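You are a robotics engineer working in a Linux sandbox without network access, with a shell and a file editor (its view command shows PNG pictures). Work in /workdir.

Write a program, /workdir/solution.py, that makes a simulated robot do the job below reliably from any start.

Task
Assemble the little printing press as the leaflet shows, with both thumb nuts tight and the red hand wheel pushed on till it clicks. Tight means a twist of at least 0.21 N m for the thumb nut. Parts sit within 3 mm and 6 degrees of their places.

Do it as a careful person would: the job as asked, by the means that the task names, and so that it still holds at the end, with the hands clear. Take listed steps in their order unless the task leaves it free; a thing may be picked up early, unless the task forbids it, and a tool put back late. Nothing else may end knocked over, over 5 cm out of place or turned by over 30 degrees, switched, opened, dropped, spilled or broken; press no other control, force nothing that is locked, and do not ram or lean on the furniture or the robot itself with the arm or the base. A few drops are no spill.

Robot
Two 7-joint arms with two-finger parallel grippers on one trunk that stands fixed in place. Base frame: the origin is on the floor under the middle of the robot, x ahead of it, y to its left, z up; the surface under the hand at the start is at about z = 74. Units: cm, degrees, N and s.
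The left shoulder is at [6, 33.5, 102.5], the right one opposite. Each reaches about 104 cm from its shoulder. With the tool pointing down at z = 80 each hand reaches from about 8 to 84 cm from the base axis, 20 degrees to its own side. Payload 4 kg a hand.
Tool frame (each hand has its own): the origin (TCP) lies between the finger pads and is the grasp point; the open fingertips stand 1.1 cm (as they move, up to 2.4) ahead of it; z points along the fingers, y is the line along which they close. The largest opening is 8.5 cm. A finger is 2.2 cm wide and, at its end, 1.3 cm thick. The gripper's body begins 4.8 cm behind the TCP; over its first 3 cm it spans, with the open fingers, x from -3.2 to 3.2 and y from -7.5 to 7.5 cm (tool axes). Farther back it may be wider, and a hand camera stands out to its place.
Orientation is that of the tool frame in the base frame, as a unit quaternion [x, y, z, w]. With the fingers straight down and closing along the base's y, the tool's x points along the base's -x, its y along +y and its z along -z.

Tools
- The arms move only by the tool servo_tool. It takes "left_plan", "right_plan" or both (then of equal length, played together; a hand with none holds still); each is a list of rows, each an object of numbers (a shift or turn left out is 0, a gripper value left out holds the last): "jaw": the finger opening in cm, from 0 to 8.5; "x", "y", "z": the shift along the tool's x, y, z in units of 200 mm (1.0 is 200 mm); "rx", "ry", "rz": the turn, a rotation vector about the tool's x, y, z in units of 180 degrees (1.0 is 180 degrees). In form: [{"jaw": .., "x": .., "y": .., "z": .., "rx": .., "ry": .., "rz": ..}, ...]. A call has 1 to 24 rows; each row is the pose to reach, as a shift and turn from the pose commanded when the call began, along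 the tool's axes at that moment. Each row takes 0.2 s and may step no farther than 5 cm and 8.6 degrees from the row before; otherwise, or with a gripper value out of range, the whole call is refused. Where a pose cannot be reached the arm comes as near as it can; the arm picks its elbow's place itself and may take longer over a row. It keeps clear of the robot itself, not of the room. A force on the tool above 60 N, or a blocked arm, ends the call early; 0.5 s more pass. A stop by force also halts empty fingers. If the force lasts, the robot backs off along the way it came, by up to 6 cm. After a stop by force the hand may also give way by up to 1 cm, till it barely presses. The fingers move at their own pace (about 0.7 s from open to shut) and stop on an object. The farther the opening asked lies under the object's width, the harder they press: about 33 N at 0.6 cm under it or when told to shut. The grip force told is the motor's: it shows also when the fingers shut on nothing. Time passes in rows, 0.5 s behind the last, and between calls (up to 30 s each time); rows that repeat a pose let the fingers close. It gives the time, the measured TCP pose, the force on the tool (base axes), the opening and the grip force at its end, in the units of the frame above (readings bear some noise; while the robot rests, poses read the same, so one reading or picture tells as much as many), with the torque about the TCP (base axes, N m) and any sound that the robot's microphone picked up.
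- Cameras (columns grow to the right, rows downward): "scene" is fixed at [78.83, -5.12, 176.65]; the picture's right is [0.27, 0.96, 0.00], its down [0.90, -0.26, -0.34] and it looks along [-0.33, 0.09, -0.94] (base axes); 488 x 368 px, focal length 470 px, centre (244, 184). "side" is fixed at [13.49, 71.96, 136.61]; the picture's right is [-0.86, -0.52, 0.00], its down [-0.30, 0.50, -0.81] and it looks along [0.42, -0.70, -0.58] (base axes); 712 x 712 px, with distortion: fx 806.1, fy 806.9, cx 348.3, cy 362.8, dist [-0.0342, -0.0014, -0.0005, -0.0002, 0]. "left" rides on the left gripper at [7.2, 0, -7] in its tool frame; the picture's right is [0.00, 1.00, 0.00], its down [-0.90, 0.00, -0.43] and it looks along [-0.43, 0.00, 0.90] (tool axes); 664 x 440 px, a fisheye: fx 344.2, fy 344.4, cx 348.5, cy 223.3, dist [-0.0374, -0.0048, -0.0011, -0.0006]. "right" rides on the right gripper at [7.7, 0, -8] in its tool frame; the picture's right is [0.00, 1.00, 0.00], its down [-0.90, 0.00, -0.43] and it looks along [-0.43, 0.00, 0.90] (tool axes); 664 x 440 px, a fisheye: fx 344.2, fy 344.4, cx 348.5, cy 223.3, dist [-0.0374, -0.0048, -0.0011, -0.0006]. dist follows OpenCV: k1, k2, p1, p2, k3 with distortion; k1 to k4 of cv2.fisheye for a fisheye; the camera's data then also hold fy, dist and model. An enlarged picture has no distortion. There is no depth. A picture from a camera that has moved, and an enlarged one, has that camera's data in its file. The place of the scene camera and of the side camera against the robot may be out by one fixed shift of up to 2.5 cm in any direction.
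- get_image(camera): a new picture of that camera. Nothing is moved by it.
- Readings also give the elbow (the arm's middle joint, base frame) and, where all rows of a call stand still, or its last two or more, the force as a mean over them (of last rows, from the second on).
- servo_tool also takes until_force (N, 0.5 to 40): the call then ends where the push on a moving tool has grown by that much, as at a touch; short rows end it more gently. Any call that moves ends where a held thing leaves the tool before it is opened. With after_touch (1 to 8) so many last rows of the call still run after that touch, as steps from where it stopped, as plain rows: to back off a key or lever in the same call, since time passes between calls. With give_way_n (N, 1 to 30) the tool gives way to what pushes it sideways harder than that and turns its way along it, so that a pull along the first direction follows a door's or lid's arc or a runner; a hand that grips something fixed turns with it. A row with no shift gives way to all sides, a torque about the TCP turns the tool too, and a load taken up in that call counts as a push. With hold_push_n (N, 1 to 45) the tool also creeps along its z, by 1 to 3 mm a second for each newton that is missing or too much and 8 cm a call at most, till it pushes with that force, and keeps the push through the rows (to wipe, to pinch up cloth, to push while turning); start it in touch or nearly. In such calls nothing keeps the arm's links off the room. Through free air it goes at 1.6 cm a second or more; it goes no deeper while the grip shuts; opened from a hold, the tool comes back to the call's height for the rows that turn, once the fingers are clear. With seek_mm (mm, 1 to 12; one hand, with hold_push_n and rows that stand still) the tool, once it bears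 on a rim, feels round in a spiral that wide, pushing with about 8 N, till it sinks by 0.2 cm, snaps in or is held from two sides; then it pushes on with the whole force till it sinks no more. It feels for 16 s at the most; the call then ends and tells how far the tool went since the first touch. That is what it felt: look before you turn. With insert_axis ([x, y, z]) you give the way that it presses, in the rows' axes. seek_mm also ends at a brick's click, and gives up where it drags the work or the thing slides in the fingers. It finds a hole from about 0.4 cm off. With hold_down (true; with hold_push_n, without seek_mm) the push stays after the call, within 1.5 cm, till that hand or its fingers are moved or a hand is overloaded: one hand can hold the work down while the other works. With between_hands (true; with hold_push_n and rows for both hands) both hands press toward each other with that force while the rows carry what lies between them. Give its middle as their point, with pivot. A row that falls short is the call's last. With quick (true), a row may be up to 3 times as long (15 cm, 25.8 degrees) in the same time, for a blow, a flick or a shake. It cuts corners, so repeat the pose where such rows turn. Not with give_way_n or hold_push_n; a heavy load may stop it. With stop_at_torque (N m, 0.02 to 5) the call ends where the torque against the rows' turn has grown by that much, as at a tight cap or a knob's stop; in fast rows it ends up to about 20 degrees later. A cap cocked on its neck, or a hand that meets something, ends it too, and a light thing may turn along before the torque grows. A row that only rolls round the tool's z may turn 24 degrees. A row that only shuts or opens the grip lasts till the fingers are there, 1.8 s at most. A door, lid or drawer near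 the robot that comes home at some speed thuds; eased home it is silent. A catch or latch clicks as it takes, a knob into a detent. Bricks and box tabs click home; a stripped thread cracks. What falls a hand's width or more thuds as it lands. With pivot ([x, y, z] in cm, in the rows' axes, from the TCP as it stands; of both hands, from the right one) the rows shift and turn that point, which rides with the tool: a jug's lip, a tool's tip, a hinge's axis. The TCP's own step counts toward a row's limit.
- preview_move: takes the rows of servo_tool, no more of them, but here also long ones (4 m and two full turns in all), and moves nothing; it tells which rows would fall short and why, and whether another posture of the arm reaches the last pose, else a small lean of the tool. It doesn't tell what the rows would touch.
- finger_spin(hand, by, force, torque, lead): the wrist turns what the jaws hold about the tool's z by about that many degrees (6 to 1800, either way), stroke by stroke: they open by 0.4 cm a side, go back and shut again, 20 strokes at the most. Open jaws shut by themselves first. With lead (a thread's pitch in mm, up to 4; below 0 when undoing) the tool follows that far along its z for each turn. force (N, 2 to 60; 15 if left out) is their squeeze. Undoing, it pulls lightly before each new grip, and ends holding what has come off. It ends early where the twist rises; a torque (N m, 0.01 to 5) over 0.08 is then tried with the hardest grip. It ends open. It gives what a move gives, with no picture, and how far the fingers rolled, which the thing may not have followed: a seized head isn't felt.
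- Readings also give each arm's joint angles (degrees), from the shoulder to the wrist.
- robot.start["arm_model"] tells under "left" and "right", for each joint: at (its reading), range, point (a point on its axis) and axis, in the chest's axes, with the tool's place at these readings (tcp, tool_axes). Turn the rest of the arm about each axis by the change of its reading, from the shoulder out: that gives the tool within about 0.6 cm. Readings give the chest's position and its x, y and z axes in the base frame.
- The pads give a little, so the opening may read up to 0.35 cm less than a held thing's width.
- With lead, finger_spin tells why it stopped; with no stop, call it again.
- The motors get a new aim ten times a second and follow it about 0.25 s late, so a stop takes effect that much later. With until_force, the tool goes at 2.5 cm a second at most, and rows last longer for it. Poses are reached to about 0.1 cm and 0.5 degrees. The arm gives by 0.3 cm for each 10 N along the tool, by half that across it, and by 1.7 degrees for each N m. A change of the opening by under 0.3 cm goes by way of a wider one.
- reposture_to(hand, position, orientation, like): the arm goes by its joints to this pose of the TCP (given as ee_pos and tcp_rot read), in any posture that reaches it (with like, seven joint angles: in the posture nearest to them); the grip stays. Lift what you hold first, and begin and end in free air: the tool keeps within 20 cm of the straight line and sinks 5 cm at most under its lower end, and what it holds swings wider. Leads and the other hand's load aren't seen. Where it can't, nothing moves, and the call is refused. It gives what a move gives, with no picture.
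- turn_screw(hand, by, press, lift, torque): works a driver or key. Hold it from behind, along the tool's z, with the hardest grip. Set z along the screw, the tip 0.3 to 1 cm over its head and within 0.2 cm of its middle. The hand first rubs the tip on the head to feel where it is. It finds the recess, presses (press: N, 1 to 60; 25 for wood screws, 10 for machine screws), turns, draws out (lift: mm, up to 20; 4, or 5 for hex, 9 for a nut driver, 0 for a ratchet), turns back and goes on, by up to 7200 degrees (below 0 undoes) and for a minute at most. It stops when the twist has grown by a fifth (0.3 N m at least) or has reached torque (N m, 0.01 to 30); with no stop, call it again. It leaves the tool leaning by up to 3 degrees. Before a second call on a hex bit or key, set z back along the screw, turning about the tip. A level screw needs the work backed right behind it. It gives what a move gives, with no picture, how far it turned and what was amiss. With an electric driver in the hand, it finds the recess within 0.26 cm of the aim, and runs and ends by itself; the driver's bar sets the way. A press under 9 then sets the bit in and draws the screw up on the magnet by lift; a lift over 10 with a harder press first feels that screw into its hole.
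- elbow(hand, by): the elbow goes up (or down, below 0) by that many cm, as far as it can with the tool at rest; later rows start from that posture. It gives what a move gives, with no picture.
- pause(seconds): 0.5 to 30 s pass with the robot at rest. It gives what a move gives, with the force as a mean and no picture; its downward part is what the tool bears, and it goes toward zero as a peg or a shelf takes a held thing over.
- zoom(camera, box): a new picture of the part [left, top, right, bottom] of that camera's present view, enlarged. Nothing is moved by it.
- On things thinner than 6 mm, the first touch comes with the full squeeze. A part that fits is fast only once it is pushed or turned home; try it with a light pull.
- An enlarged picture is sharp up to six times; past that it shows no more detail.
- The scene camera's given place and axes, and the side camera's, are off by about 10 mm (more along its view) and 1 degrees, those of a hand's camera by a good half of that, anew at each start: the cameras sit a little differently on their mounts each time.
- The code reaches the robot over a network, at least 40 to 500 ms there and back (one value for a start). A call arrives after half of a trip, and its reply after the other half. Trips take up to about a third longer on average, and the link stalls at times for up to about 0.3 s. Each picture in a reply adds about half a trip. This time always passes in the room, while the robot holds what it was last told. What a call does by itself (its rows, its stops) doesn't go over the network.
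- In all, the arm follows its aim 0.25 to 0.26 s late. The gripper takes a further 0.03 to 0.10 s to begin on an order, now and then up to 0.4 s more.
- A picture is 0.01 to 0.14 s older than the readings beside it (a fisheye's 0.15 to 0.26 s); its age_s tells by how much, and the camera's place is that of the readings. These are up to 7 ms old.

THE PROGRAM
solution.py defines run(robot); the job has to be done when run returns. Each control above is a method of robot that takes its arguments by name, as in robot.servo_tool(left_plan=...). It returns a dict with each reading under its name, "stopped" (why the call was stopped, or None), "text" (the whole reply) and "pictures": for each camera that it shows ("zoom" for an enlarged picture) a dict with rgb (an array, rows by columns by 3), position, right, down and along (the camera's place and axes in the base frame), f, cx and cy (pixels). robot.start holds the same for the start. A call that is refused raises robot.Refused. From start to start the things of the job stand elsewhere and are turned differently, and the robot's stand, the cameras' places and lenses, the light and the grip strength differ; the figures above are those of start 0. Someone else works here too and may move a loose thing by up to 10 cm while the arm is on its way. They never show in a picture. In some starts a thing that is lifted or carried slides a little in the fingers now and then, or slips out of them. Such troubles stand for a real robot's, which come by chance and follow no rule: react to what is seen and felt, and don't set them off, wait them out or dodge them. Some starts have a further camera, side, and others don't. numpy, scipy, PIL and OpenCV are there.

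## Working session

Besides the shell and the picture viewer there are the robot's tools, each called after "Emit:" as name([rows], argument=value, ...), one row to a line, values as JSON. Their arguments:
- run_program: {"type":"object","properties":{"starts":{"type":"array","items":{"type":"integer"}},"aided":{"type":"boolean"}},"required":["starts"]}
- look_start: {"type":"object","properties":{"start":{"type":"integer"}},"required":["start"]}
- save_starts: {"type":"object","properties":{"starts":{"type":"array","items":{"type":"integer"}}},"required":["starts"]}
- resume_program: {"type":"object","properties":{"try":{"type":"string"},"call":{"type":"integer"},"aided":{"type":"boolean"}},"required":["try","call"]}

Start 0 reads:
t: 0.0
left_ee_pos: [52.05, 15.59, 103.07]
left_tcp_rot: [0.0, 1.0, 0.0, 0.0]
left_ft_force: [-0.1, 0.4, -1.0]
left_torque: [0.01, -0.01, -0.01]
left_finger_gap: 8.5
left_grip_force: 0.0
left_joint angles: [0.2, 30.0, -34.8, 74.6, 16.8, 80.4, 145.8]
left_elbow: [26.63, 33.47, 139.02]
right_ee_pos: [48.33, -24.88, 105.06]
right_tcp_rot: [0.0, 1.0, 0.0, 0.0]
right_ft_force: [0.2, 0.6, -0.6]
right_torque: [0.03, 0.01, 0.05]
right_finger_gap: 8.51
right_grip_force: 0.1
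right_joint angles: [-31.8, 33.9, -73.5, 83.7, 32.4, 86.1, 139.0]
right_elbow: [25.1, -45.93, 137.66]
chest position: [-0.0, -0.02, 102.49]
chest axes: [[1.0, 0.0004, 0.0], [-0.0004, 1.0, 0.0], [0.0, 0.0, 1.0]]
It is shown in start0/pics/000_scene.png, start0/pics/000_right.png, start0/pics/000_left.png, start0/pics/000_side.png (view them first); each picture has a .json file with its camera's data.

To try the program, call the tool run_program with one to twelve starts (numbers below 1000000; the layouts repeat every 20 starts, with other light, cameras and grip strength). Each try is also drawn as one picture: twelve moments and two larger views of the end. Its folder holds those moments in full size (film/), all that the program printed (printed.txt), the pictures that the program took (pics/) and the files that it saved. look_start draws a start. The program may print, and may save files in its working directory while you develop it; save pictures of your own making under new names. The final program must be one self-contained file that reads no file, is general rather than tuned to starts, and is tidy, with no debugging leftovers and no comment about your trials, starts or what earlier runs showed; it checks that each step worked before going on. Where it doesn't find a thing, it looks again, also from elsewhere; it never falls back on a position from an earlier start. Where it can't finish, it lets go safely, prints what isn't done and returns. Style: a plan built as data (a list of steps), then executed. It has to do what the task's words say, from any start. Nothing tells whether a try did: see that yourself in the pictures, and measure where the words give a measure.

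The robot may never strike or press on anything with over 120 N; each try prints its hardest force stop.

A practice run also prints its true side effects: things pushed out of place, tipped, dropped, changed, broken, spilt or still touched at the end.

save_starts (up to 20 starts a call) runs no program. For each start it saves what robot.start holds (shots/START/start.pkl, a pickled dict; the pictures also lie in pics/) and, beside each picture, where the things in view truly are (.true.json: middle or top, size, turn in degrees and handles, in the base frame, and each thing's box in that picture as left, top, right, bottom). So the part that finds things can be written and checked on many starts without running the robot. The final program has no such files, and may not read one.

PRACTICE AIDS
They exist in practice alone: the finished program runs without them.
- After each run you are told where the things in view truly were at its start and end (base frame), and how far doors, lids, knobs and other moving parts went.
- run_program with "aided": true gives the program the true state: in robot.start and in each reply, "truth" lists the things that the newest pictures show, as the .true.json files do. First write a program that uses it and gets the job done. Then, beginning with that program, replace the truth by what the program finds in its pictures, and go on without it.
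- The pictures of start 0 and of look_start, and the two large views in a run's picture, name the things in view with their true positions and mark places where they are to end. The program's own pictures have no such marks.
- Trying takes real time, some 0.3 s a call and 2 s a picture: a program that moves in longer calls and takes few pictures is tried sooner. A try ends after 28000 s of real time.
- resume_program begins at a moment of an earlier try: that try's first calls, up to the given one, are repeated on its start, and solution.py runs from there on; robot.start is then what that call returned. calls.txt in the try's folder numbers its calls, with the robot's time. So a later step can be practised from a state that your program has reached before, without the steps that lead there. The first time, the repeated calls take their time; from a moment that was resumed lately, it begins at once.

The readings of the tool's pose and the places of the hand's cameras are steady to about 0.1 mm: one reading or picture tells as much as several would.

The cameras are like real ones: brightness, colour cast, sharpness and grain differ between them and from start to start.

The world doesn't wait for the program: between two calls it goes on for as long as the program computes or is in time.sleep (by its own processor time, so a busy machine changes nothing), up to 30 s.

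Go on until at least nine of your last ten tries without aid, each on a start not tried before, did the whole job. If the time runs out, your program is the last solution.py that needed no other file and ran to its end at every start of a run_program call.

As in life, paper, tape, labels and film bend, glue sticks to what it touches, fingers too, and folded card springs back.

```bash
cd /workdir && ls -laR . | head -50 && cat start0/pics/*.json && nproc && free -g && python3 -c "import numpy, scipy, cv2, PIL; print(numpy.__version__, scipy.__version__, cv2.__version__, PIL.__version__)"; python3 --version
```

```text
.:
total 16
drwxr-xr-x  4 agent agent 4096 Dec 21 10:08 .
drwxr-xr-x 22 root  root  4096 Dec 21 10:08 ..
drwxr-xr-x  2 agent agent 4096 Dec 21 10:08 pics
drwxr-xr-x  3 agent agent 4096 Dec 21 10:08 start0

./pics:
total 8
drwxr-xr-x 2 agent agent 4096 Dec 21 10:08 .
drwxr-xr-x 4 agent agent 4096 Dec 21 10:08 ..

./start0:
total 12
drwxr-xr-x 3 agent agent 4096 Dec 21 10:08 .
drwxr-xr-x 4 agent agent 4096 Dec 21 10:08 ..
drwxr-xr-x 2 agent agent 4096 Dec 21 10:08 pics

./start0/pics:
total 1716
drwxr-xr-x 2 agent agent   4096 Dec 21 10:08 .
drwxr-xr-x 3 agent agent   4096 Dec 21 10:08 ..
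-rw-r--r-- 1 agent agent    274 Jan  1  1970 000_left.json
-rw-r--r-- 1 agent agent 377471 Jan  1  1970 000_left.png
-rw-r--r-- 1 agent agent    269 Jan  1  1970 000_right.json
-rw-r--r-- 1 agent agent 381983 Jan  1  1970 000_right.png
-rw-r--r-- 1 agent agent    195 Jan  1  1970 000_scene.json
-rw-r--r-- 1 agent agent 281619 Jan  1  1970 000_scene.png
-rw-r--r-- 1 agent agent    277 Jan  1  1970 000_side.json
-rw-r--r-- 1 agent agent 680777 Jan  1  1970 000_side.png
{"position": [44.73, 15.59, 110.04], "right": [-0.0003, 1.0, -0.0007], "down": [0.9026, 0.0006, 0.4306], "along": [0.4306, -0.0005, -0.9026], "f": 344.2, "cx": 348.5, "cy": 223.3, "fy": 344.4, "dist": [-0.0374, -0.0048, -0.0011, -0.0006], "model": "fisheye", "age_s": 0.217}{"position": [40.61, -24.77, 113.09], "right": [0.0001, 1.0, -0.0001], "down": [0.9023, -0.0, 0.4313], "along": [0.4313, -0.0, -0.9023], "f": 344.2, "cx": 348.5, "cy": 223.3, "fy": 344.4, "dist": [-0.0374, -0.0048, -0.0011, -0.0006], "model": "fisheye", "age_s": 0.183}{"position": [78.83, -5.12, 176.65], "right": [0.2743, 0.9616, 0.0], "down": [0.9031, -0.2576, -0.3435], "along": [-0.3304, 0.0942, -0.9391], "f": 469.6, "cx": 244.0, "cy": 184.0, "age_s": 0.021}{"position": [13.49, 71.96, 136.61], "right": [-0.8568, -0.5156, 0.0], "down": [-0.3011, 0.5004, -0.8117], "along": [0.4185, -0.6955, -0.584], "f": 806.1, "cx": 348.3, "cy": 362.8, "fy": 806.9, "dist": [-0.0342, -0.0014, -0.0005, -0.0002, 0], "model": "radial", "age_s": 0.036}2
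               total        used        free      shared  buff/cache   available
Mem:               3           0           3           0           0           3
Swap:              0           0           0
2.3.5 1.16.1 4.12.0 12.3.0
Python 3.13.15
```

View /workdir/start0/pics/000_scene.png

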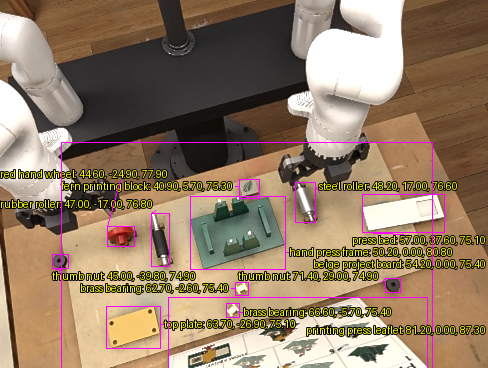

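View /workdir/start0/pics/000_right.png

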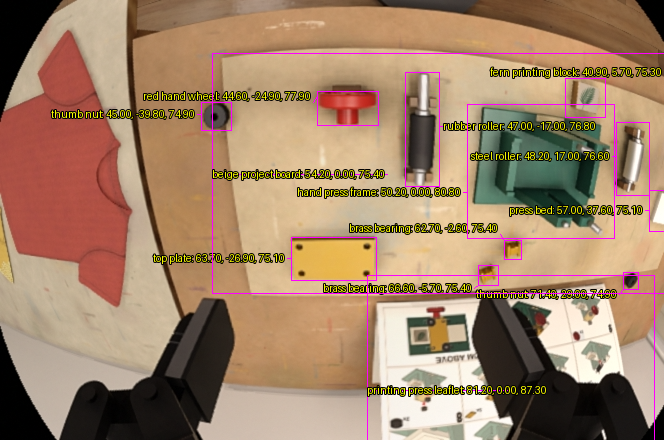

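View /workdir/start0/pics/000_left.png

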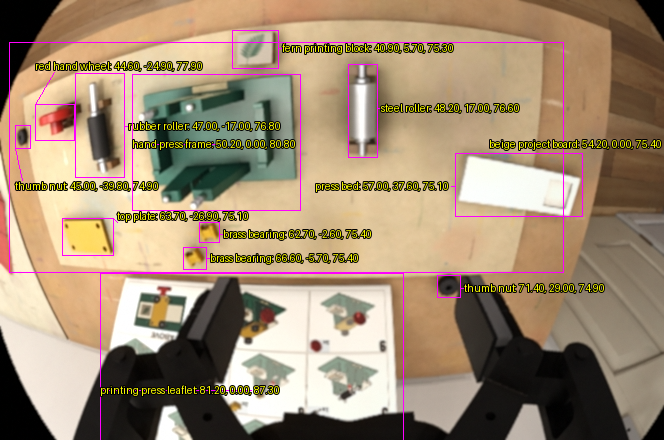

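View /workdir/start0/pics/000_side.png

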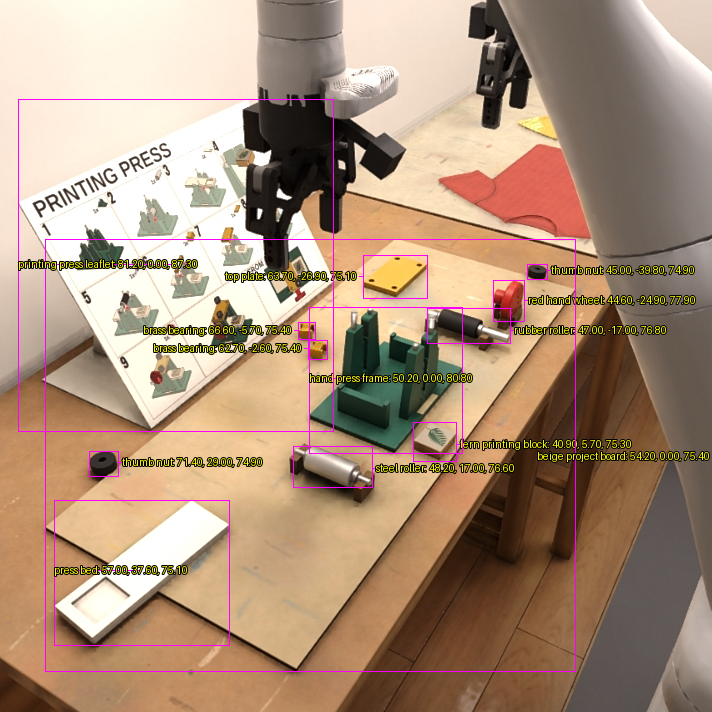

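Emit:
save_starts(starts=[0,1,2,3,4,5,6,7,8,9,10,11,12,13,14,15,16,17,18,19])

```text
shots/0: start.pkl, pics/000_scene.true.json, pics/000_right.true.json, pics/000_left.true.json, pics/000_side.true.json
shots/1: start.pkl, pics/000_scene.true.json, pics/000_right.true.json, pics/000_left.true.json, pics/000_side.true.json
shots/2: start.pkl, pics/000_scene.true.json, pics/000_right.true.json, pics/000_left.true.json, pics/000_side.true.json
shots/3: start.pkl, pics/000_scene.true.json, pics/000_right.true.json, pics/000_left.true.json, pics/000_side.true.json
shots/4: start.pkl, pics/000_scene.true.json, pics/000_right.true.json, pics/000_left.true.json, pics/000_side.true.json
shots/5: start.pkl, pics/000_scene.true.json, pics/000_right.true.json, pics/000_left.true.json, pics/000_side.true.json
shots/6: start.pkl, pics/000_scene.true.json, pics/000_right.true.json, pics/000_left.true.json, pics/000_side.true.json
shots/7: start.pkl, pics/000_scene.true.json, pics/000_right.true.json, pics/000_left.true.json, pics/000_side.true.json
shots/8: start.pkl, pics/000_scene.true.json, pics/000_right.true.json, pics/000_left.true.json, pics/000_side.true.json
shots/9: start.pkl, pics/000_scene.true.json, pics/000_right.true.json, pics/000_left.true.json, pics/000_side.true.json
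shots/10: start.pkl, pics/000_scene.true.json, pics/000_right.true.json, pics/000_left.true.json, pics/000_side.true.json
shots/11: start.pkl, pics/000_scene.true.json, pics/000_right.true.json, pics/000_left.true.json, pics/000_side.true.json
shots/12: start.pkl, pics/000_scene.true.json, pics/000_right.true.json, pics/000_left.true.json, pics/000_side.true.json
shots/13: start.pkl, pics/000_scene.true.json, pics/000_right.true.json, pics/000_left.true.json, pics/000_side.true.json
shots/14: start.pkl, pics/000_scene.true.json, pics/000_right.true.json, pics/000_left.true.json, pics/000_side.true.json
shots/15: start.pkl, pics/000_scene.true.json, pics/000_right.true.json, pics/000_left.true.json, pics/000_side.true.json
shots/16: start.pkl, pics/000_scene.true.json, pics/000_right.true.json, pics/000_left.true.json, pics/000_side.true.json
shots/17: start.pkl, pics/000_scene.true.json, pics/000_right.true.json, pics/000_left.true.json, pics/000_side.true.json
shots/18: start.pkl, pics/000_scene.true.json, pics/000_right.true.json, pics/000_left.true.json, pics/000_side.true.json
shots/19: start.pkl, pics/000_scene.true.json, pics/000_right.true.json, pics/000_left.true.json, pics/000_side.true.json
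```

```bash
cd /workdir && ls -R shots | head -40; cat shots/0/pics/*scene.true.json
```

```text
shots:
0
1
10
11
12
13
14
15
16
17
18
19
2
3
4
5
6
7
8
9

shots/0:
pics
start.pkl

shots/0/pics:
000_left.json
000_left.png
000_left.true.json
000_right.json
000_right.png
000_right.true.json
000_scene.json
000_scene.png
000_scene.true.json
000_side.json
000_side.png
000_side.true.json

{"time_s": 0.0, "things": [{"name": "steel roller", "centre": [48.2, 17.0, 76.6], "size": [2.8, 2.8, 10.0], "yaw": -90.0, "tilt": 90, "foot_top_z": [75.0, 78.2], "box": [295, 182, 315, 222]}, {"name": "rubber roller", "centre": [47.0, -17.0, 76.8], "size": [2.8, 2.8, 12.4], "yaw": -90.0, "tilt": 90, "foot_top_z": [75.2, 78.4], "box": [151, 213, 169, 266]}, {"name": "press bed", "centre": [57.0, 37.6, 75.1], "size": [17.6, 5.6, 1.1], "yaw": 83.0, "tilt": 0, "foot_top_z": [74.6, 75.7], "box": [362, 194, 444, 232]}, {"name": "fern printing block", "centre": [40.9, 5.7, 75.3], "size": [4.0, 3.6, 1.4], "yaw": 87.0, "tilt": 0, "foot_top_z": [74.6, 76.0], "box": [239, 179, 259, 198]}, {"name": "brass bearing", "centre": [62.7, -2.6, 75.4], "size": [2.0, 2.1, 1.6], "yaw": -170.0, "tilt": 0, "foot_top_z": [74.6, 76.2], "box": [235, 282, 248, 295]}, {"name": "brass bearing", "centre": [66.6, -5.7, 75.4], "size": [2.0, 2.1, 1.6], "yaw": 23.0, "tilt": 0, "foot_top_z": [74.6, 76.2], "box": [226, 303, 239, 317]}, {"name": "top plate", "centre": [63.7, -26.9, 75.1], "size": [5.8, 10.4, 1.0], "yaw": 0.0, "tilt": 0, "foot_top_z": [74.6, 75.6], "box": [106, 306, 160, 348]}, {"name": "thumb nut", "centre": [71.4, 29.0, 74.9], "size": [3.0, 3.0, 1.7], "yaw": -129.0, "tilt": 3, "foot_top_z": [73.9, 75.8], "box": [385, 278, 400, 292]}, {"name": "thumb nut", "centre": [45.0, -39.8, 74.9], "size": [3.0, 3.0, 1.7],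 "yaw": -16.0, "tilt": 4, "foot_top_z": [73.9, 75.9], "box": [52, 254, 68, 268]}, {"name": "red hand wheel", "centre": [44.6, -24.9, 77.9], "size": [5.8, 5.8, 3.2], "yaw": -90.0, "tilt": 90, "foot_top_z": [75.0, 80.8], "box": [107, 226, 134, 246]}, {"name": "hand press frame", "centre": [50.2, 0.0, 80.8], "size": [19.0, 12.0, 12.4], "yaw": -90.0, "tilt": 0, "foot_top_z": [74.6, 86.9], "box": [190, 196, 285, 269]}, {"name": "beige project board", "centre": [54.2, 0.0, 75.4], "size": [78.0, 32.0, 2.8], "yaw": -90.0, "tilt": 0, "foot_top_z": [74.0, 76.8], "box": [61, 142, 432, 368]}, {"name": "printing press leaflet", "centre": [81.2, 0.0, 87.3], "size": [42.0, 19.3, 26.5], "yaw": -90.0, "tilt": 0, "foot_top_z": [74.0, 100.5], "box": [168, 297, 427, 368]}]}
```

```bash
cd /workdir && cat > /tmp/a.py <<'E'
import pickle, json, numpy as np
s=pickle.load(open('shots/0/start.pkl','rb'))
for k,v in s.items():
    if k=='pictures':
        for c,p in v.items(): print(c,{a:(b.shape if a=='rgb' else b) for a,b in p.items()})
    else: print(k,repr(v))
for i in range(20):
    s=pickle.load(open(f'shots/{i}/start.pkl','rb'))
    print('-----',i,s['left_ee_pos'],s['right_ee_pos'],s['left_tcp_rot'],s['right_tcp_rot'],s['chest position'], {c:(p['rgb'].shape,p['f'],p.get('model')) for c,p in s['pictures'].items()})
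    th={}
    for c in s['pictures']:
        for t in json.load(open(f'shots/{i}/pics/000_{c}.true.json'))['things']:
            th[(t['name'],tuple(t['centre']))]=t
    for t in th.values(): print('   ',t['name'],t['centre'],t['size'],t['yaw'],t['tilt'],t['foot_top_z'],{k:v for k,v in t.items() if k not in('name','centre','size','yaw','tilt','foot_top_z','box')} or '')
E
python3 /tmp/a.py > /tmp/a.txt; head -c 14000 /tmp/a.txt
```

```text
stopped None
text 't: 0.0\nleft_ee_pos: [52.05, 15.59, 103.07]\nleft_tcp_rot: [0.0, 1.0, 0.0, 0.0]\nleft_ft_force: [-0.1, 0.4, -1.0]\nleft_torque: [0.01, -0.01, -0.01]\nleft_finger_gap: 8.5\nleft_grip_force: 0.0\nleft_joint angles: [0.2, 30.0, -34.8, 74.6, 16.8, 80.4, 145.8]\nleft_elbow: [26.63, 33.47, 139.02]\nright_ee_pos: [48.33, -24.88, 105.06]\nright_tcp_rot: [0.0, 1.0, 0.0, 0.0]\nright_ft_force: [0.2, 0.6, -0.6]\nright_torque: [0.03, 0.01, 0.05]\nright_finger_gap: 8.51\nright_grip_force: 0.1\nright_joint angles: [-31.8, 33.9, -73.5, 83.7, 32.4, 86.1, 139.0]\nright_elbow: [25.1, -45.93, 137.66]\nchest position: [-0.0, -0.02, 102.49]\nchest axes: [[1.0, 0.0004, 0.0], [-0.0004, 1.0, 0.0], [0.0, 0.0, 1.0]]'
t 0.0
left_ee_pos [52.05, 15.59, 103.07]
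left_tcp_rot [0.0, 1.0, 0.0, 0.0]
left_ft_force [-0.1, 0.4, -1.0]
left_torque [0.01, -0.01, -0.01]
left_finger_gap 8.5
left_grip_force 0.0
left_joint angles [0.2, 30.0, -34.8, 74.6, 16.8, 80.4, 145.8]
left_elbow [26.63, 33.47, 139.02]
right_ee_pos [48.33, -24.88, 105.06]
right_tcp_rot [0.0, 1.0, 0.0, 0.0]
right_ft_force [0.2, 0.6, -0.6]
right_torque [0.03, 0.01, 0.05]
right_finger_gap 8.51
right_grip_force 0.1
right_joint angles [-31.8, 33.9, -73.5, 83.7, 32.4, 86.1, 139.0]
right_elbow [25.1, -45.93, 137.66]
chest position [-0.0, -0.02, 102.49]
chest axes [[1.0, 0.0004, 0.0], [-0.0004, 1.0, 0.0], [0.0, 0.0, 1.0]]
scene {'position': array([ 78.83,  -5.12, 176.65]), 'right': array([0.2743, 0.9616, 0.    ]), 'down': array([ 0.9031, -0.2576, -0.3435]), 'along': array([-0.3304,  0.0942, -0.9391]), 'f': 469.6, 'cx': 244.0, 'cy': 184.0, 'age_s': 0.021, 'rgb': (368, 488, 3)}
right {'position': array([ 40.61, -24.77, 113.09]), 'right': array([ 1.e-04,  1.e+00, -1.e-04]), 'down': array([ 0.9023, -0.    ,  0.4313]), 'along': array([ 0.4313, -0.    , -0.9023]), 'f': 344.2, 'cx': 348.5, 'cy': 223.3, 'fy': 344.4, 'dist': array([-0.0374, -0.0048, -0.0011, -0.0006]), 'model': 'fisheye', 'age_s': 0.183, 'rgb': (440, 664, 3)}
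left {'position': array([ 44.73,  15.59, 110.04]), 'right': array([-3.e-04,  1.e+00, -7.e-04]), 'down': array([9.026e-01, 6.000e-04, 4.306e-01]), 'along': array([ 4.306e-01, -5.000e-04, -9.026e-01]), 'f': 344.2, 'cx': 348.5, 'cy': 223.3, 'fy': 344.4, 'dist': array([-0.0374, -0.0048, -0.0011, -0.0006]), 'model': 'fisheye', 'age_s': 0.217, 'rgb': (440, 664, 3)}
side {'position': array([ 13.49,  71.96, 136.61]), 'right': array([-0.8568, -0.5156,  0.    ]), 'down': array([-0.3011,  0.5004, -0.8117]), 'along': array([ 0.4185, -0.6955, -0.584 ]), 'f': 806.1, 'cx': 348.3, 'cy': 362.8, 'fy': 806.9, 'dist': array([-0.0342, -0.0014, -0.0005, -0.0002,  0.    ]), 'model': 'radial', 'age_s': 0.036, 'rgb': (712, 712, 3)}
arm_model {'left': {'at': [0.25, 30.03, -34.8, 74.64, 16.84, 80.37, 145.8], 'range': [[-175.0, 175.0], [-126.0, 126.0], [-175.0, 175.0], [2.0, 145.0], [-175.0, 175.0], [-117.0, 117.0], [-175.0, 175.0]], 'point': [[6.0, 33.0, -12.84], [6.0, 33.54, 0.0], [16.53, 34.13, 18.21], [26.74, 33.56, 36.61], [43.43, 21.5, 33.31], [52.06, 15.61, 31.54], [52.05, 15.6, 14.8]], 'axis': [[0.0, 0.0, -1.0], [0.0043, 1.0, 0.0], [0.5004, -0.0021, 0.8658], [0.4977, 0.819, -0.2856], [0.8157, -0.5539, -0.167], [0.5618, 0.8273, 0.0], [0.0002, -0.0001, -1.0]], 'slides': [False, False, False, False, False, False, False], 'tcp': [52.05, 15.59, 0.59], 'tool_axes': [[-1.0, -0.0004, -0.0002], [-0.0004, 1.0, -0.0001], [0.0002, -0.0001, -1.0]]}, 'right': {'at': [-31.81, 33.9, -73.54, 83.74, 32.41, 86.13, 138.98], 'range': [[-175.0, 175.0], [-126.0, 126.0], [-175.0, 175.0], [2.0, 145.0], [-175.0, 175.0], [-117.0, 117.0], [-175.0, 175.0]], 'point': [[6.0, -33.0, -12.84], [5.72, -33.46, 0.0], [15.35, -40.18, 17.46], [24.98, -45.95, 35.27], [40.34, -31.88, 34.22], [48.31, -24.93, 33.51], [48.31, -24.91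, 16.77]], 'axis': [[0.0, 0.0, 1.0], [0.5272, 0.8498, 0.0], [-0.4739, 0.294, -0.8301], [-0.527, 0.6604, 0.5348], [-0.7529, -0.6548, 0.0666], [-0.6562, 0.7546, 0.0], [-0.0008, -0.0006, 1.0]], 'slides': [False, False, False, False, False, False, False], 'tcp': [48.32, -24.9, 2.56], 'tool_axes': [[-1.0, 0.0001, -0.0008], [0.0001, 1.0, 0.0006], [0.0008, 0.0006, -1.0]]}}
----- 0 [52.05, 15.59, 103.07] [48.33, -24.88, 105.06] [0.0, 1.0, 0.0, 0.0] [0.0, 1.0, 0.0, 0.0] [-0.0, -0.02, 102.49] {'scene': ((368, 488, 3), 469.6, None), 'right': ((440, 664, 3), 344.2, 'fisheye'), 'left': ((440, 664, 3), 344.2, 'fisheye'), 'side': ((712, 712, 3), 806.1, 'radial')}
    steel roller [48.2, 17.0, 76.6] [2.8, 2.8, 10.0] -90.0 90 [75.0, 78.2] 
    rubber roller [47.0, -17.0, 76.8] [2.8, 2.8, 12.4] -90.0 90 [75.2, 78.4] 
    press bed [57.0, 37.6, 75.1] [17.6, 5.6, 1.1] 83.0 0 [74.6, 75.7] 
    fern printing block [40.9, 5.7, 75.3] [4.0, 3.6, 1.4] 87.0 0 [74.6, 76.0] 
    brass bearing [62.7, -2.6, 75.4] [2.0, 2.1, 1.6] -170.0 0 [74.6, 76.2] 
    brass bearing [66.6, -5.7, 75.4] [2.0, 2.1, 1.6] 23.0 0 [74.6, 76.2] 
    top plate [63.7, -26.9, 75.1] [5.8, 10.4, 1.0] 0.0 0 [74.6, 75.6] 
    thumb nut [71.4, 29.0, 74.9] [3.0, 3.0, 1.7] -129.0 3 [73.9, 75.8] 
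    thumb nut [45.0, -39.8, 74.9] [3.0, 3.0, 1.7] -16.0 4 [73.9, 75.9] 
    red hand wheel [44.6, -24.9, 77.9] [5.8, 5.8, 3.2] -90.0 90 [75.0, 80.8] 
    hand press frame [50.2, 0.0, 80.8] [19.0, 12.0, 12.4] -90.0 0 [74.6, 86.9] 
    beige project board [54.2, 0.0, 75.4] [78.0, 32.0, 2.8] -90.0 0 [74.0, 76.8] 
    printing press leaflet [81.2, 0.0, 87.3] [42.0, 19.3, 26.5] -90.0 0 [74.0, 100.5] 
----- 1 [44.15, 12.84, 106.39] [42.73, -16.94, 109.2] [0.0, 1.0, 0.0, 0.0] [0.0, 1.0, 0.0, 0.0] [0.01, -0.01, 102.47] {'scene': ((368, 488, 3), 386.3, None), 'right': ((440, 664, 3), 344.2, 'fisheye'), 'left': ((440, 664, 3), 344.2, 'fisheye'), 'side': ((712, 712, 3), 874.1, 'radial')}
    steel roller [38.2, 7.0, 76.6] [2.8, 2.8, 10.0] -90.0 90 [75.0, 78.2] 
    rubber roller [37.0, -27.0, 76.8] [2.8, 2.8, 12.4] -90.0 90 [75.2, 78.4] 
    press bed [40.7, 30.2, 75.1] [17.6, 5.6, 1.1] 98.0 3 [74.0, 76.2] 
    fern printing block [53.1, 8.5, 75.3] [4.0, 3.6, 1.4] -7.0 0 [74.6, 76.0] 
    brass bearing [40.7, 12.7, 75.4] [2.0, 2.1, 1.6] -61.0 0 [74.6, 76.2] 
    brass bearing [51.4, -12.2, 75.4] [2.0, 2.1, 1.6] -42.0 0 [74.6, 76.2] 
    top plate [46.0, -34.6, 75.1] [5.8, 10.4, 1.0] 84.0 0 [74.6, 75.6] 
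    thumb nut [56.0, 0.6, 75.4] [3.0, 3.0, 1.7] -32.0 0 [74.6, 76.3] 
    thumb nut [51.0, -20.5, 75.4] [3.0, 3.0, 1.7] -10.0 0 [74.6, 76.3] 
    red hand wheel [34.6, -34.9, 77.9] [5.8, 5.8, 3.2] -90.0 90 [75.0, 80.8] 
    hand press frame [40.2, -10.0, 80.8] [19.0, 12.0, 12.4] -90.0 0 [74.6, 86.9] 
    beige project board [44.2, -10.0, 75.4] [78.0, 32.0, 2.8] -90.0 0 [74.0, 76.8] 
    printing press leaflet [71.6, -7.9, 87.3] [42.0, 19.3, 26.5] -91.0 0 [74.0, 100.5] 
----- 2 [44.09, 12.99, 106.25] [49.42, -22.71, 104.8] [0.0, 1.0, 0.0, 0.0] [0.0, 1.0, 0.0, 0.001] [0.0, -0.01, 102.47] {'scene': ((368, 488, 3), 505.5, None), 'right': ((440, 664, 3), 344.2, 'fisheye'), 'left': ((440, 664, 3), 344.2, 'fisheye'), 'side': ((712, 712, 3), 903.2, 'radial')}
    steel roller [38.2, 17.0, 76.6] [2.8, 2.8, 10.0] -90.0 90 [75.0, 78.2] 
    rubber roller [37.0, -17.0, 76.8] [2.8, 2.8, 12.4] -90.0 90 [75.2, 78.4] 
    press bed [58.0, 33.1, 75.1] [17.6, 5.6, 1.1] -52.0 0 [74.6, 75.7] 
    fern printing block [50.4, 6.7, 75.3] [4.0, 3.6, 1.4] -57.0 0 [74.6, 76.0] 
    brass bearing [58.8, 0.6, 75.4] [2.0, 2.1, 1.6] -62.0 0 [74.6, 76.2] 
    brass bearing [30.2, -26.0, 75.4] [2.0, 2.1, 1.6] 31.0 0 [74.6, 76.2] 
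    top plate [53.8, -28.9, 75.1] [5.8, 10.4, 1.0] 102.0 0 [74.6, 75.6] 
    thumb nut [36.5, 34.4, 75.4] [3.0, 3.0, 1.7] 16.0 0 [74.6, 76.3] 
    thumb nut [43.6, -36.3, 75.4] [3.0, 3.0, 1.7] -158.0 0 [74.6, 76.3] 
    red hand wheel [34.6, -24.9, 77.9] [5.8, 5.8, 3.2] -90.0 90 [75.0, 80.8] 
    hand press frame [40.2, 0.0, 80.8] [19.0, 12.0, 12.4] -90.0 0 [74.6, 86.9] 
    beige project board [44.2, 0.0, 75.4] [78.0, 32.0, 2.8] -90.0 0 [74.0, 76.8] 
    printing press leaflet [71.5, -1.2, 87.3] [42.0, 19.3, 26.5] -90.0 0 [74.0, 100.5] 
----- 3 [49.08, 23.37, 105.04] [51.53, -17.27, 104.02] [0.0, 1.0, 0.0, 0.001] [0.0, 1.0, 0.0, 0.0] [-0.01, -0.0, 102.49] {'scene': ((368, 488, 3), 485.0, None), 'right': ((440, 664, 3), 344.2, 'fisheye'), 'left': ((440, 664, 3), 344.2, 'fisheye'), 'side': ((712, 712, 3), 829.2, 'radial')}
    steel roller [43.2, 22.0, 76.6] [2.8, 2.8, 10.0] -90.0 90 [75.0, 78.2] 
    rubber roller [42.0, -12.0, 76.8] [2.8, 2.8, 12.4] -90.0 90 [75.2, 78.4] 
    press bed [60.2, 29.0, 75.1] [17.6, 5.6, 1.1] -90.0 0 [74.6, 75.7] 
    fern printing block [53.0, 31.9, 75.3] [4.0, 3.6, 1.4] 150.0 0 [74.6, 76.0] 
    brass bearing [57.4, 8.2, 75.4] [2.0, 2.1, 1.6] -163.0 0 [74.6, 76.2] 
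    brass bearing [56.1, 3.2, 75.4] [2.0, 2.1, 1.6] -117.0 0 [74.6, 76.2] 
    top plate [49.2, -26.2, 75.1] [5.8, 10.4, 1.0] 145.0 0 [74.6, 75.6] 
    thumb nut [56.2, 42.3, 75.4] [3.0, 3.0, 1.7] -171.0 0 [74.6, 76.3] 
    thumb nut [52.9, -15.0, 75.4] [3.0, 3.0, 1.7] -8.0 0 [74.6, 76.3] 
    red hand wheel [39.6, -20.0, 77.9] [5.8, 5.8, 3.2] -90.0 90 [75.0, 80.8] 
    hand press frame [45.2, 5.0, 80.8] [19.0, 12.0, 12.4] -90.0 0 [74.6, 86.9] 
    beige project board [49.2, 5.0, 75.4] [78.0, 32.0, 2.8] -90.0 0 [74.0, 76.8] 
    printing press leaflet [76.2, 5.0, 87.3] [42.0, 19.3, 26.5] -90.0 0 [74.0, 100.5] 
----- 4 [48.09, 25.37, 104.91] [49.44, -22.56, 102.91] [-0.001, 1.0, 0.0, 0.001] [0.0, 1.0, 0.0, 0.001] [0.01, -0.02, 102.47] {'scene': ((368, 488, 3), 505.5, None), 'right': ((440, 664, 3), 344.2, 'fisheye'), 'left': ((440, 664, 3), 344.2, 'fisheye'), 'side': ((712, 712, 3), 829.9, 'radial')}
    steel roller [38.2, 17.0, 76.6] [2.8, 2.8, 10.0] -90.0 90 [75.0, 78.2] 
    rubber roller [37.0, -17.0, 76.8] [2.8, 2.8, 12.4] -90.0 90 [75.2, 78.4] 
    press bed [48.5, 35.0, 75.1] [17.6, 5.6, 1.1] -104.0 0 [74.6, 75.7] 
    fern printing block [56.0, 13.0, 75.3] [4.0, 3.6, 1.4] -179.0 0 [74.6, 76.0] 
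    brass bearing [30.5, 4.9, 75.4] [2.0, 2.1, 1.6] -147.0 0 [74.6, 76.2] 
    brass bearing [38.1, -34.6, 75.4] [2.0, 2.1, 1.6] -171.0 0 [74.6, 76.2] 
    top plate [48.5, -37.8, 75.1] [5.8, 10.4, 1.0] -171.0 0 [74.6, 75.6] 
    thumb nut [64.1, 28.9, 74.8] [3.0, 3.0, 1.7] -108.0 0 [74.0, 75.7] 
    thumb nut [48.1, -17.7, 75.4] [3.0, 3.0, 1.7] 101.0 0 [74.6, 76.3] 
    red hand wheel [34.6, -24.9, 77.9] [5.8, 5.8, 3.2] -90.0 90 [75.0, 80.8] 
    hand press frame [40.2, 0.0, 80.8] [19.0, 12.0, 12.4] -90.0 0 [74.6, 86.9] 
    beige project board [44.2, 0.0, 75.4] [78.0, 32.0, 2.8] -90.0 0 [74.0, 76.8] 
    printing press leaflet [71.7, -0.1, 87.3] [42.0, 19.3, 26.5] -89.0 0 [74.0, 100.5] 
----- 5 [49.52, 34.27, 105.28] [52.92, -12.2, 101.06] [-0.001, 1.0, 0.0, 0.001] [-0.001, 1.0, 0.001, 0.0] [-0.01, -0.01, 102.5] {'scene': ((368, 488, 3), 482.7, None), 'right': ((440, 664, 3), 344.2, 'fisheye'), 'left': ((440, 664, 3), 344.2, 'fisheye'), 'side': ((712, 712, 3), 935.3, 'radial')}
    steel roller [48.2, 17.0, 76.6] [2.8, 2.8, 10.0] -90.0 90 [75.0, 78.2] 
    rubber roller [47.0, -17.0, 76.8] [2.8, 2.8, 12.4] -90.0 90 [75.2, 78.4] 
    press bed [67.0, 34.9, 75.1] [17.6, 5.6, 1.1] 73.0 0 [74.6, 75.7] 
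    fern printing block [40.2, 7.0, 75.3] [4.0, 3.6, 1.4] -110.0 0 [74.6, 76.0] 
    brass bearing [41.6, 32.1, 75.4] [2.0, 2.1, 1.6] -125.0 0 [74.6, 76.2] 
    brass bearing [48.8, -24.0, 75.4] [2.0, 2.1, 1.6] -34.0 0 [74.6, 76.2] 
    top plate [62.1, -6.5, 75.1] [5.8, 10.4, 1.0] 9.0 0 [74.6, 75.6] 
    thumb nut [68.0, 18.5, 75.4] [3.0, 3.0, 1.7] 121.0 0 [74.6, 76.3] 
    thumb nut [62.6, -31.2, 75.4] [3.0, 3.0, 1.7] 124.0 0 [74.6, 76.3] 
    red hand wheel [44.6, -24.9, 77.9] [5.8, 5.8, 3.2] -90.0 90 [75.0, 80.8] 
    hand press frame [50.2, 0.0, 80.8] [19.0, 12.0, 12.4] -90.0 0 [74.6, 86.9] 
    beige project board [54.2, 0.0, 75.4] [78.0, 32.0, 2.8] -90.0 0 [74.0, 76.8] 
    printing press leaflet [81.2, 0.0, 87.3] [42.0, 19.3, 26.5] -90.0 0 [74.0, 100.5] 
----- 6 [48.46, 24.56, 102.1] [43.39, -15.25, 110.89] [0.0, 1.0, 0.0, 0.0] [0.0, 1.0, 0.0, 0.0] [-0.01, 0.0, 102.48] {'scene': ((368, 488, 3), 442.3, None), 'right': ((440, 664, 3), 344.2, 'fisheye'), 'left': ((440, 664, 3), 344.2, 'fisheye'), 'side': ((712, 712, 3), 781.3, 'radial')}
    steel roller [38.2, 17.0, 76.6] [2.8, 2.8, 10.0] -90.0 90 [75.0, 78.2] 
    rubber roller [37.0, -17.0, 76.8] [2.8, 2.8, 12.4] -90.0 90 [75.2, 78.4] 
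    press bed [55.6, 34.9, 75.1] [17.6, 5.6, 1.1] 17.0 0 [74.6, 75.7] 
    fern printing block [29.3, 27.8, 75.3] [4.0, 3.6, 1.4] 160.0 0 [74.6, 76.0] 
    brass bearing [49.3, 6.7, 75.4] [2.0, 2.1, 1.6] -142.0 0 [74.6, 76.2] 
    brass bearing [33.4, -32.8, 75.4] [2.0, 2.1, 1.6] -154.0 0 [74.6, 76.2] 
    top plate [55.7, -10.2, 75.1] [5.8, 10.4, 1.0] 169.0 0 [74.6, 75.6] 
    thumb nut [34.0, 34.0, 75.4] [3.0, 3.0, 1.7] -29.0 0 [74.6, 76.3] 
    thumb nut [46.8, -34.4, 75.4] [3.0, 3.0, 1.7] -156.0 0 [74.6, 76.3] 
    red hand wheel [34.6, -25.0, 77.9] [5.8, 5.8, 3.2] -90.0 90 [75.0, 80.8] 
    hand press frame [40.2, 0.0, 80.8] [19.0, 12.0, 12.4] -90.0 0 [74.6, 86.9] 
    beige project board [44.2, 0.0, 75.4] [78.0, 32.0, 2.8] -90.0 0 [74.0, 76.8] 
    printing press leaflet [71.8, -1.6, 87.3] [42.0, 19.3, 26.5] -91.0 0 [74.0, 100.5] 
----- 7 [42.1, 18.51, 110.28] [44.19, -12.72, 104.61] [0.0, 1.0, 0.0, 0.0] [0.0, 1.0, 0.0, 0.0] [-0.0, 0.01, 102.48] {'scene': ((368, 488, 3), 505.5, None), 'right': ((440, 664, 3), 344.2, 'fisheye'), 'left': ((440, 664, 3), 344.2, 'fisheye'), 'side': ((712, 712, 3), 729.0, 'radial')}
    steel roller [33.2, 12.0, 76.6] [2.8, 2.8, 10.0] -90.0 90 [75.0, 78.2] 
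    rubber roller [32.0, -22.0, 76.8] [2.8, 2.8, 12.4] -90.0 90 [75.2, 78.4] 
    press bed [49.1, 29.2, 75.1] [17.6, 5.6, 1.1] 85.0 0 [74.6, 75.7] 
    fern printing block [25.9, 20.4, 75.3] [4.0, 3.6, 1.4] -54.0 0 [74.6, 76.0] 
    brass bearing [28.0, 33.1, 75.4] [2.0, 2.1, 1.6] 52.0 0 [74.6, 76.2] 
    brass bearing [28.8, -35.7, 75.4] [2.0, 2.1, 1.6] -13.0 0 [74.6, 76.2] 
    top plate [48.0, -18.4, 75.1] [5.8, 10.4, 1.0] -100.0 0 [74.6, 
```

```bash
cd /workdir && cat > /tmp/a.py <<'E'
import pickle, json, numpy as np
for i in range(7,20):
    s=pickle.load(open(f'shots/{i}/start.pkl','rb'))
    print('-----',i,s['left_ee_pos'],s['right_ee_pos'],list(s['pictures']))
    th={}
    for c in s['pictures']:
        for t in json.load(open(f'shots/{i}/pics/000_{c}.true.json'))['things']:
            th[(t['name'],tuple(t['centre']))]=t
    print('; '.join(f"{t['name'].split()[-1][:5]} {t['centre'][0]},{t['centre'][1]},{t['centre'][2]} y{t['yaw']:.0f}"+(f" t{t['tilt']}" if t['tilt'] not in (0,90) else '') for t in th.values()))
E
python3 /tmp/a.py
cat > /tmp/m.py <<'E'
import cv2, numpy as np
ims=[cv2.imread(f'/workdir/shots/{i}/pics/000_scene.png') for i in range(20)]
ims=[cv2.resize(i,(400,302)) for i in ims]
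cv2.imwrite('/tmp/m.png',np.vstack([np.hstack(ims[r*5:r*5+5]) for r in range(4)]))
E
python3 /tmp/m.py
```

```text
----- 7 [42.1, 18.51, 110.28] [44.19, -12.72, 104.61] ['scene', 'right', 'left', 'side']
rolle 33.2,12.0,76.6 y-90; rolle 32.0,-22.0,76.8 y-90; bed 49.1,29.2,75.1 y85; block 25.9,20.4,75.3 y-54; beari 28.0,33.1,75.4 y52; beari 28.8,-35.7,75.4 y-13; plate 48.0,-18.4,75.1 y-100; nut 52.8,-2.4,75.4 y137; nut 41.9,-35.6,75.4 y-63; wheel 29.6,-30.0,77.9 y-90; frame 35.2,-5.0,80.8 y-90; board 39.2,-5.0,75.4 y-90; leafl 66.2,-5.0,87.3 y-90
----- 8 [45.47, 39.91, 105.63] [37.64, -0.01, 107.75] ['scene', 'right', 'left', 'side']
rolle 38.2,22.0,76.6 y-90; rolle 37.0,-12.0,76.8 y-90; bed 53.6,34.4,75.1 y-61; block 30.7,12.7,75.3 y8; beari 41.6,41.9,75.4 y-153; beari 27.4,-25.0,75.0 y-97 t39; plate 53.6,4.3,75.1 y-133; nut 27.3,33.5,75.1 y5 t38; nut 29.4,3.5,75.4 y46; wheel 34.6,-20.0,77.9 y-90; frame 40.2,5.0,80.8 y-90; board 44.2,5.0,75.4 y-90; leafl 71.7,5.3,87.3 y-91
----- 9 [45.4, 29.87, 108.28] [43.19, -15.73, 106.52] ['scene', 'right', 'left', 'side']
rolle 43.2,22.0,76.6 y-90; rolle 42.0,-12.0,76.8 y-90; bed 60.2,29.0,75.1 y-90; block 37.2,33.1,75.3 y83; beari 66.2,31.9,75.0 y-62 t34; beari 56.5,-3.8,75.4 y119; plate 59.8,-21.1,75.1 y150; nut 51.1,41.5,75.4 y-128; nut 40.7,-32.8,75.4 y-104; wheel 39.6,-19.9,77.9 y-90; frame 45.2,5.0,80.8 y-90; board 49.2,5.0,75.4 y-90
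----- 10 [40.67, 21.44, 110.8] [49.78, -21.77, 100.36] ['scene', 'right', 'left', 'side']
rolle 43.2,22.0,76.6 y-90; rolle 42.0,-12.0,76.8 y-90; bed 58.1,26.4,75.1 y-57; block 46.0,41.1,75.3 y-11; beari 34.6,16.1,75.4 y-44; beari 58.5,-6.7,75.4 y-179; plate 52.4,-21.3,75.1 y102; nut 52.4,42.2,75.4 y22; nut 36.7,-30.1,75.4 y-39; wheel 39.6,-19.9,77.9 y-90; frame 45.2,5.0,80.8 y-90; board 49.2,5.0,75.4 y-90; leafl 76.2,5.0,87.3 y-90
----- 11 [45.74, 29.35, 104.98] [51.7, -16.71, 102.96] ['scene', 'right', 'left', 'side']
rolle 43.2,22.0,76.6 y-90; rolle 42.0,-12.0,76.8 y-90; bed 60.2,29.0,75.1 y-90; block 49.1,31.1,75.3 y142; beari 51.3,39.3,75.4 y-3; beari 52.7,-7.3,75.4 y-46; plate 50.4,-21.6,75.1 y147; nut 56.8,15.1,75.4 y-89; nut 47.7,-34.9,74.9 y99 t3; wheel 39.6,-19.9,77.9 y-90; frame 45.2,5.0,80.8 y-90; board 49.2,5.0,75.4 y-90; leafl 76.2,5.0,87.3 y-90
----- 12 [46.44, 28.28, 105.26] [44.56, -11.46, 103.92] ['scene', 'right', 'left', 'side']
rolle 43.2,22.0,76.6 y-90; rolle 42.0,-12.0,76.8 y-90; bed 54.8,31.4,75.1 y-90; block 33.7,20.6,75.3 y25; beari 63.9,24.0,75.4 y135; beari 50.9,-9.6,75.4 y-110; plate 57.6,-24.1,75.1 y155; nut 58.0,14.7,75.4 y49; nut 43.1,-34.8,75.2 y150 t40; wheel 39.6,-20.0,77.9 y-90; frame 45.2,5.0,80.8 y-90; board 49.2,5.0,75.4 y-90; leafl 76.4,-0.1,87.3 y-91
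----- 13 [43.65, 14.52, 109.3] [42.33, -17.97, 109.84] ['scene', 'right', 'left', 'side']
rolle 38.2,12.0,76.6 y-90; rolle 37.0,-22.0,76.8 y-90; bed 46.2,26.6,75.1 y-56; block 56.8,-0.7,75.3 y-6; beari 56.6,5.3,75.4 y150; beari 51.5,-34.1,75.4 y-20; plate 55.3,-11.3,75.1 y-165; nut 50.0,5.7,75.4 y-10; nut 54.5,-28.4,75.4 y-77; wheel 34.6,-29.9,77.9 y-90; frame 40.2,-5.0,80.8 y-90; board 44.2,-5.0,75.4 y-90; leafl 71.6,-3.2,87.3 y-90
----- 14 [44.76, 30.83, 108.92] [44.33, -12.13, 104.67] ['scene', 'right', 'left', 'side']
rolle 48.2,17.0,76.6 y-90; rolle 47.0,-17.0,76.8 y-90; bed 46.0,39.0,75.1 y59; block 57.1,23.0,75.3 y-84; beari 57.0,34.7,75.4 y36; beari 56.4,-25.4,75.4 y-105; plate 64.3,-12.3,75.1 y-153; nut 59.5,4.1,75.4 y-62; nut 45.9,-40.0,75.1 y-16 t38; wheel 44.6,-25.0,77.9 y-90; frame 50.2,0.0,80.8 y-90; board 54.2,0.0,75.4 y-90; leafl 81.2,0.0,87.3 y-90
----- 15 [42.38, 17.83, 107.56] [43.38, -15.23, 106.47] ['scene', 'right', 'left', 'side']
rolle 43.2,17.0,76.6 y-90; rolle 42.0,-17.0,76.8 y-90; bed 59.7,27.7,75.1 y-17; block 53.2,36.6,75.3 y79; beari 57.5,9.4,75.4 y-28; beari 47.7,-21.8,75.4 y-170; plate 62.7,-28.3,75.1 y14; nut 41.1,36.9,75.4 y0; nut 34.7,-6.4,75.4 y-71; wheel 39.6,-25.0,77.9 y-90; frame 45.2,0.0,80.8 y-90; board 49.2,0.0,75.4 y-90; leafl 76.2,0.0,87.3 y-90
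----- 16 [53.65, 32.47, 100.73] [44.54, -11.44, 108.63] ['scene', 'right', 'left', 'side']
rolle 43.2,32.0,76.6 y-90; rolle 42.0,-2.0,76.8 y-90; bed 59.3,10.8,75.1 y80; block 53.7,51.5,75.3 y-104; beari 55.0,23.2,75.4 y94; beari 43.2,-21.4,75.4 y-115; plate 54.4,-12.9,75.1 y-70; nut 32.2,30.7,75.1 y-102 t26; nut 33.3,-14.1,75.4 y-61; wheel 39.6,-10.0,77.9 y-90; frame 45.2,15.0,80.8 y-90; board 49.2,15.0,75.4 y-90; leafl 76.2,15.0,87.3 y-90
----- 17 [48.72, 24.06, 106.94] [50.7, -19.65, 102.72] ['scene', 'right', 'left', 'side']
rolle 43.2,12.0,76.6 y-90; rolle 42.0,-22.0,76.8 y-90; bed 57.6,28.2,75.1 y75; block 42.6,26.0,75.3 y-112; beari 47.9,40.9,74.8 y-144; beari 33.9,-28.8,75.4 y-110; plate 54.7,-41.4,75.1 y66; nut 34.7,10.7,75.4 y171; nut 35.8,-14.5,75.4 y-165; wheel 39.6,-30.0,77.9 y-90; frame 45.2,-5.0,80.8 y-90; board 49.2,-5.0,75.4 y-90; leafl 76.2,-5.0,87.3 y-90
----- 18 [42.36, 17.93, 107.8] [49.74, -21.9, 100.48] ['scene', 'right', 'left', 'side']
rolle 48.2,17.0,76.6 y-90; rolle 47.0,-17.0,76.8 y-90; bed 67.6,28.4,75.1 y-180; block 58.1,16.9,75.3 y-133; beari 43.2,36.4,75.4 y35; beari 42.2,-33.7,75.4 y-160; plate 60.2,-22.4,75.1 y-95; nut 42.2,22.5,75.4 y-17; nut 60.9,-33.3,75.4 y-14; wheel 44.6,-24.9,77.9 y-90; frame 50.2,0.0,80.8 y-90; board 54.2,0.0,75.4 y-90; leafl 81.2,0.0,87.3 y-90
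----- 19 [51.55, 17.15, 102.65] [46.95, -27.4, 108.08] ['scene', 'right', 'left', 'side']
rolle 33.2,12.0,76.6 y-90; rolle 32.0,-22.0,76.8 y-90; bed 49.9,14.9,75.1 y98; block 28.0,27.3,75.3 y147; beari 27.3,20.7,75.4 y-112; beari 53.5,-12.1,75.4 y-166; plate 47.6,-22.2,75.1 y102; nut 38.5,33.8,75.4 y17; nut 36.7,-40.4,75.4 y165; wheel 29.6,-30.0,77.9 y-90; leafl 66.2,-5.0,87.3 y-90; frame 35.2,-5.0,80.8 y-90; board 39.2,-5.0,75.4 y-90
```

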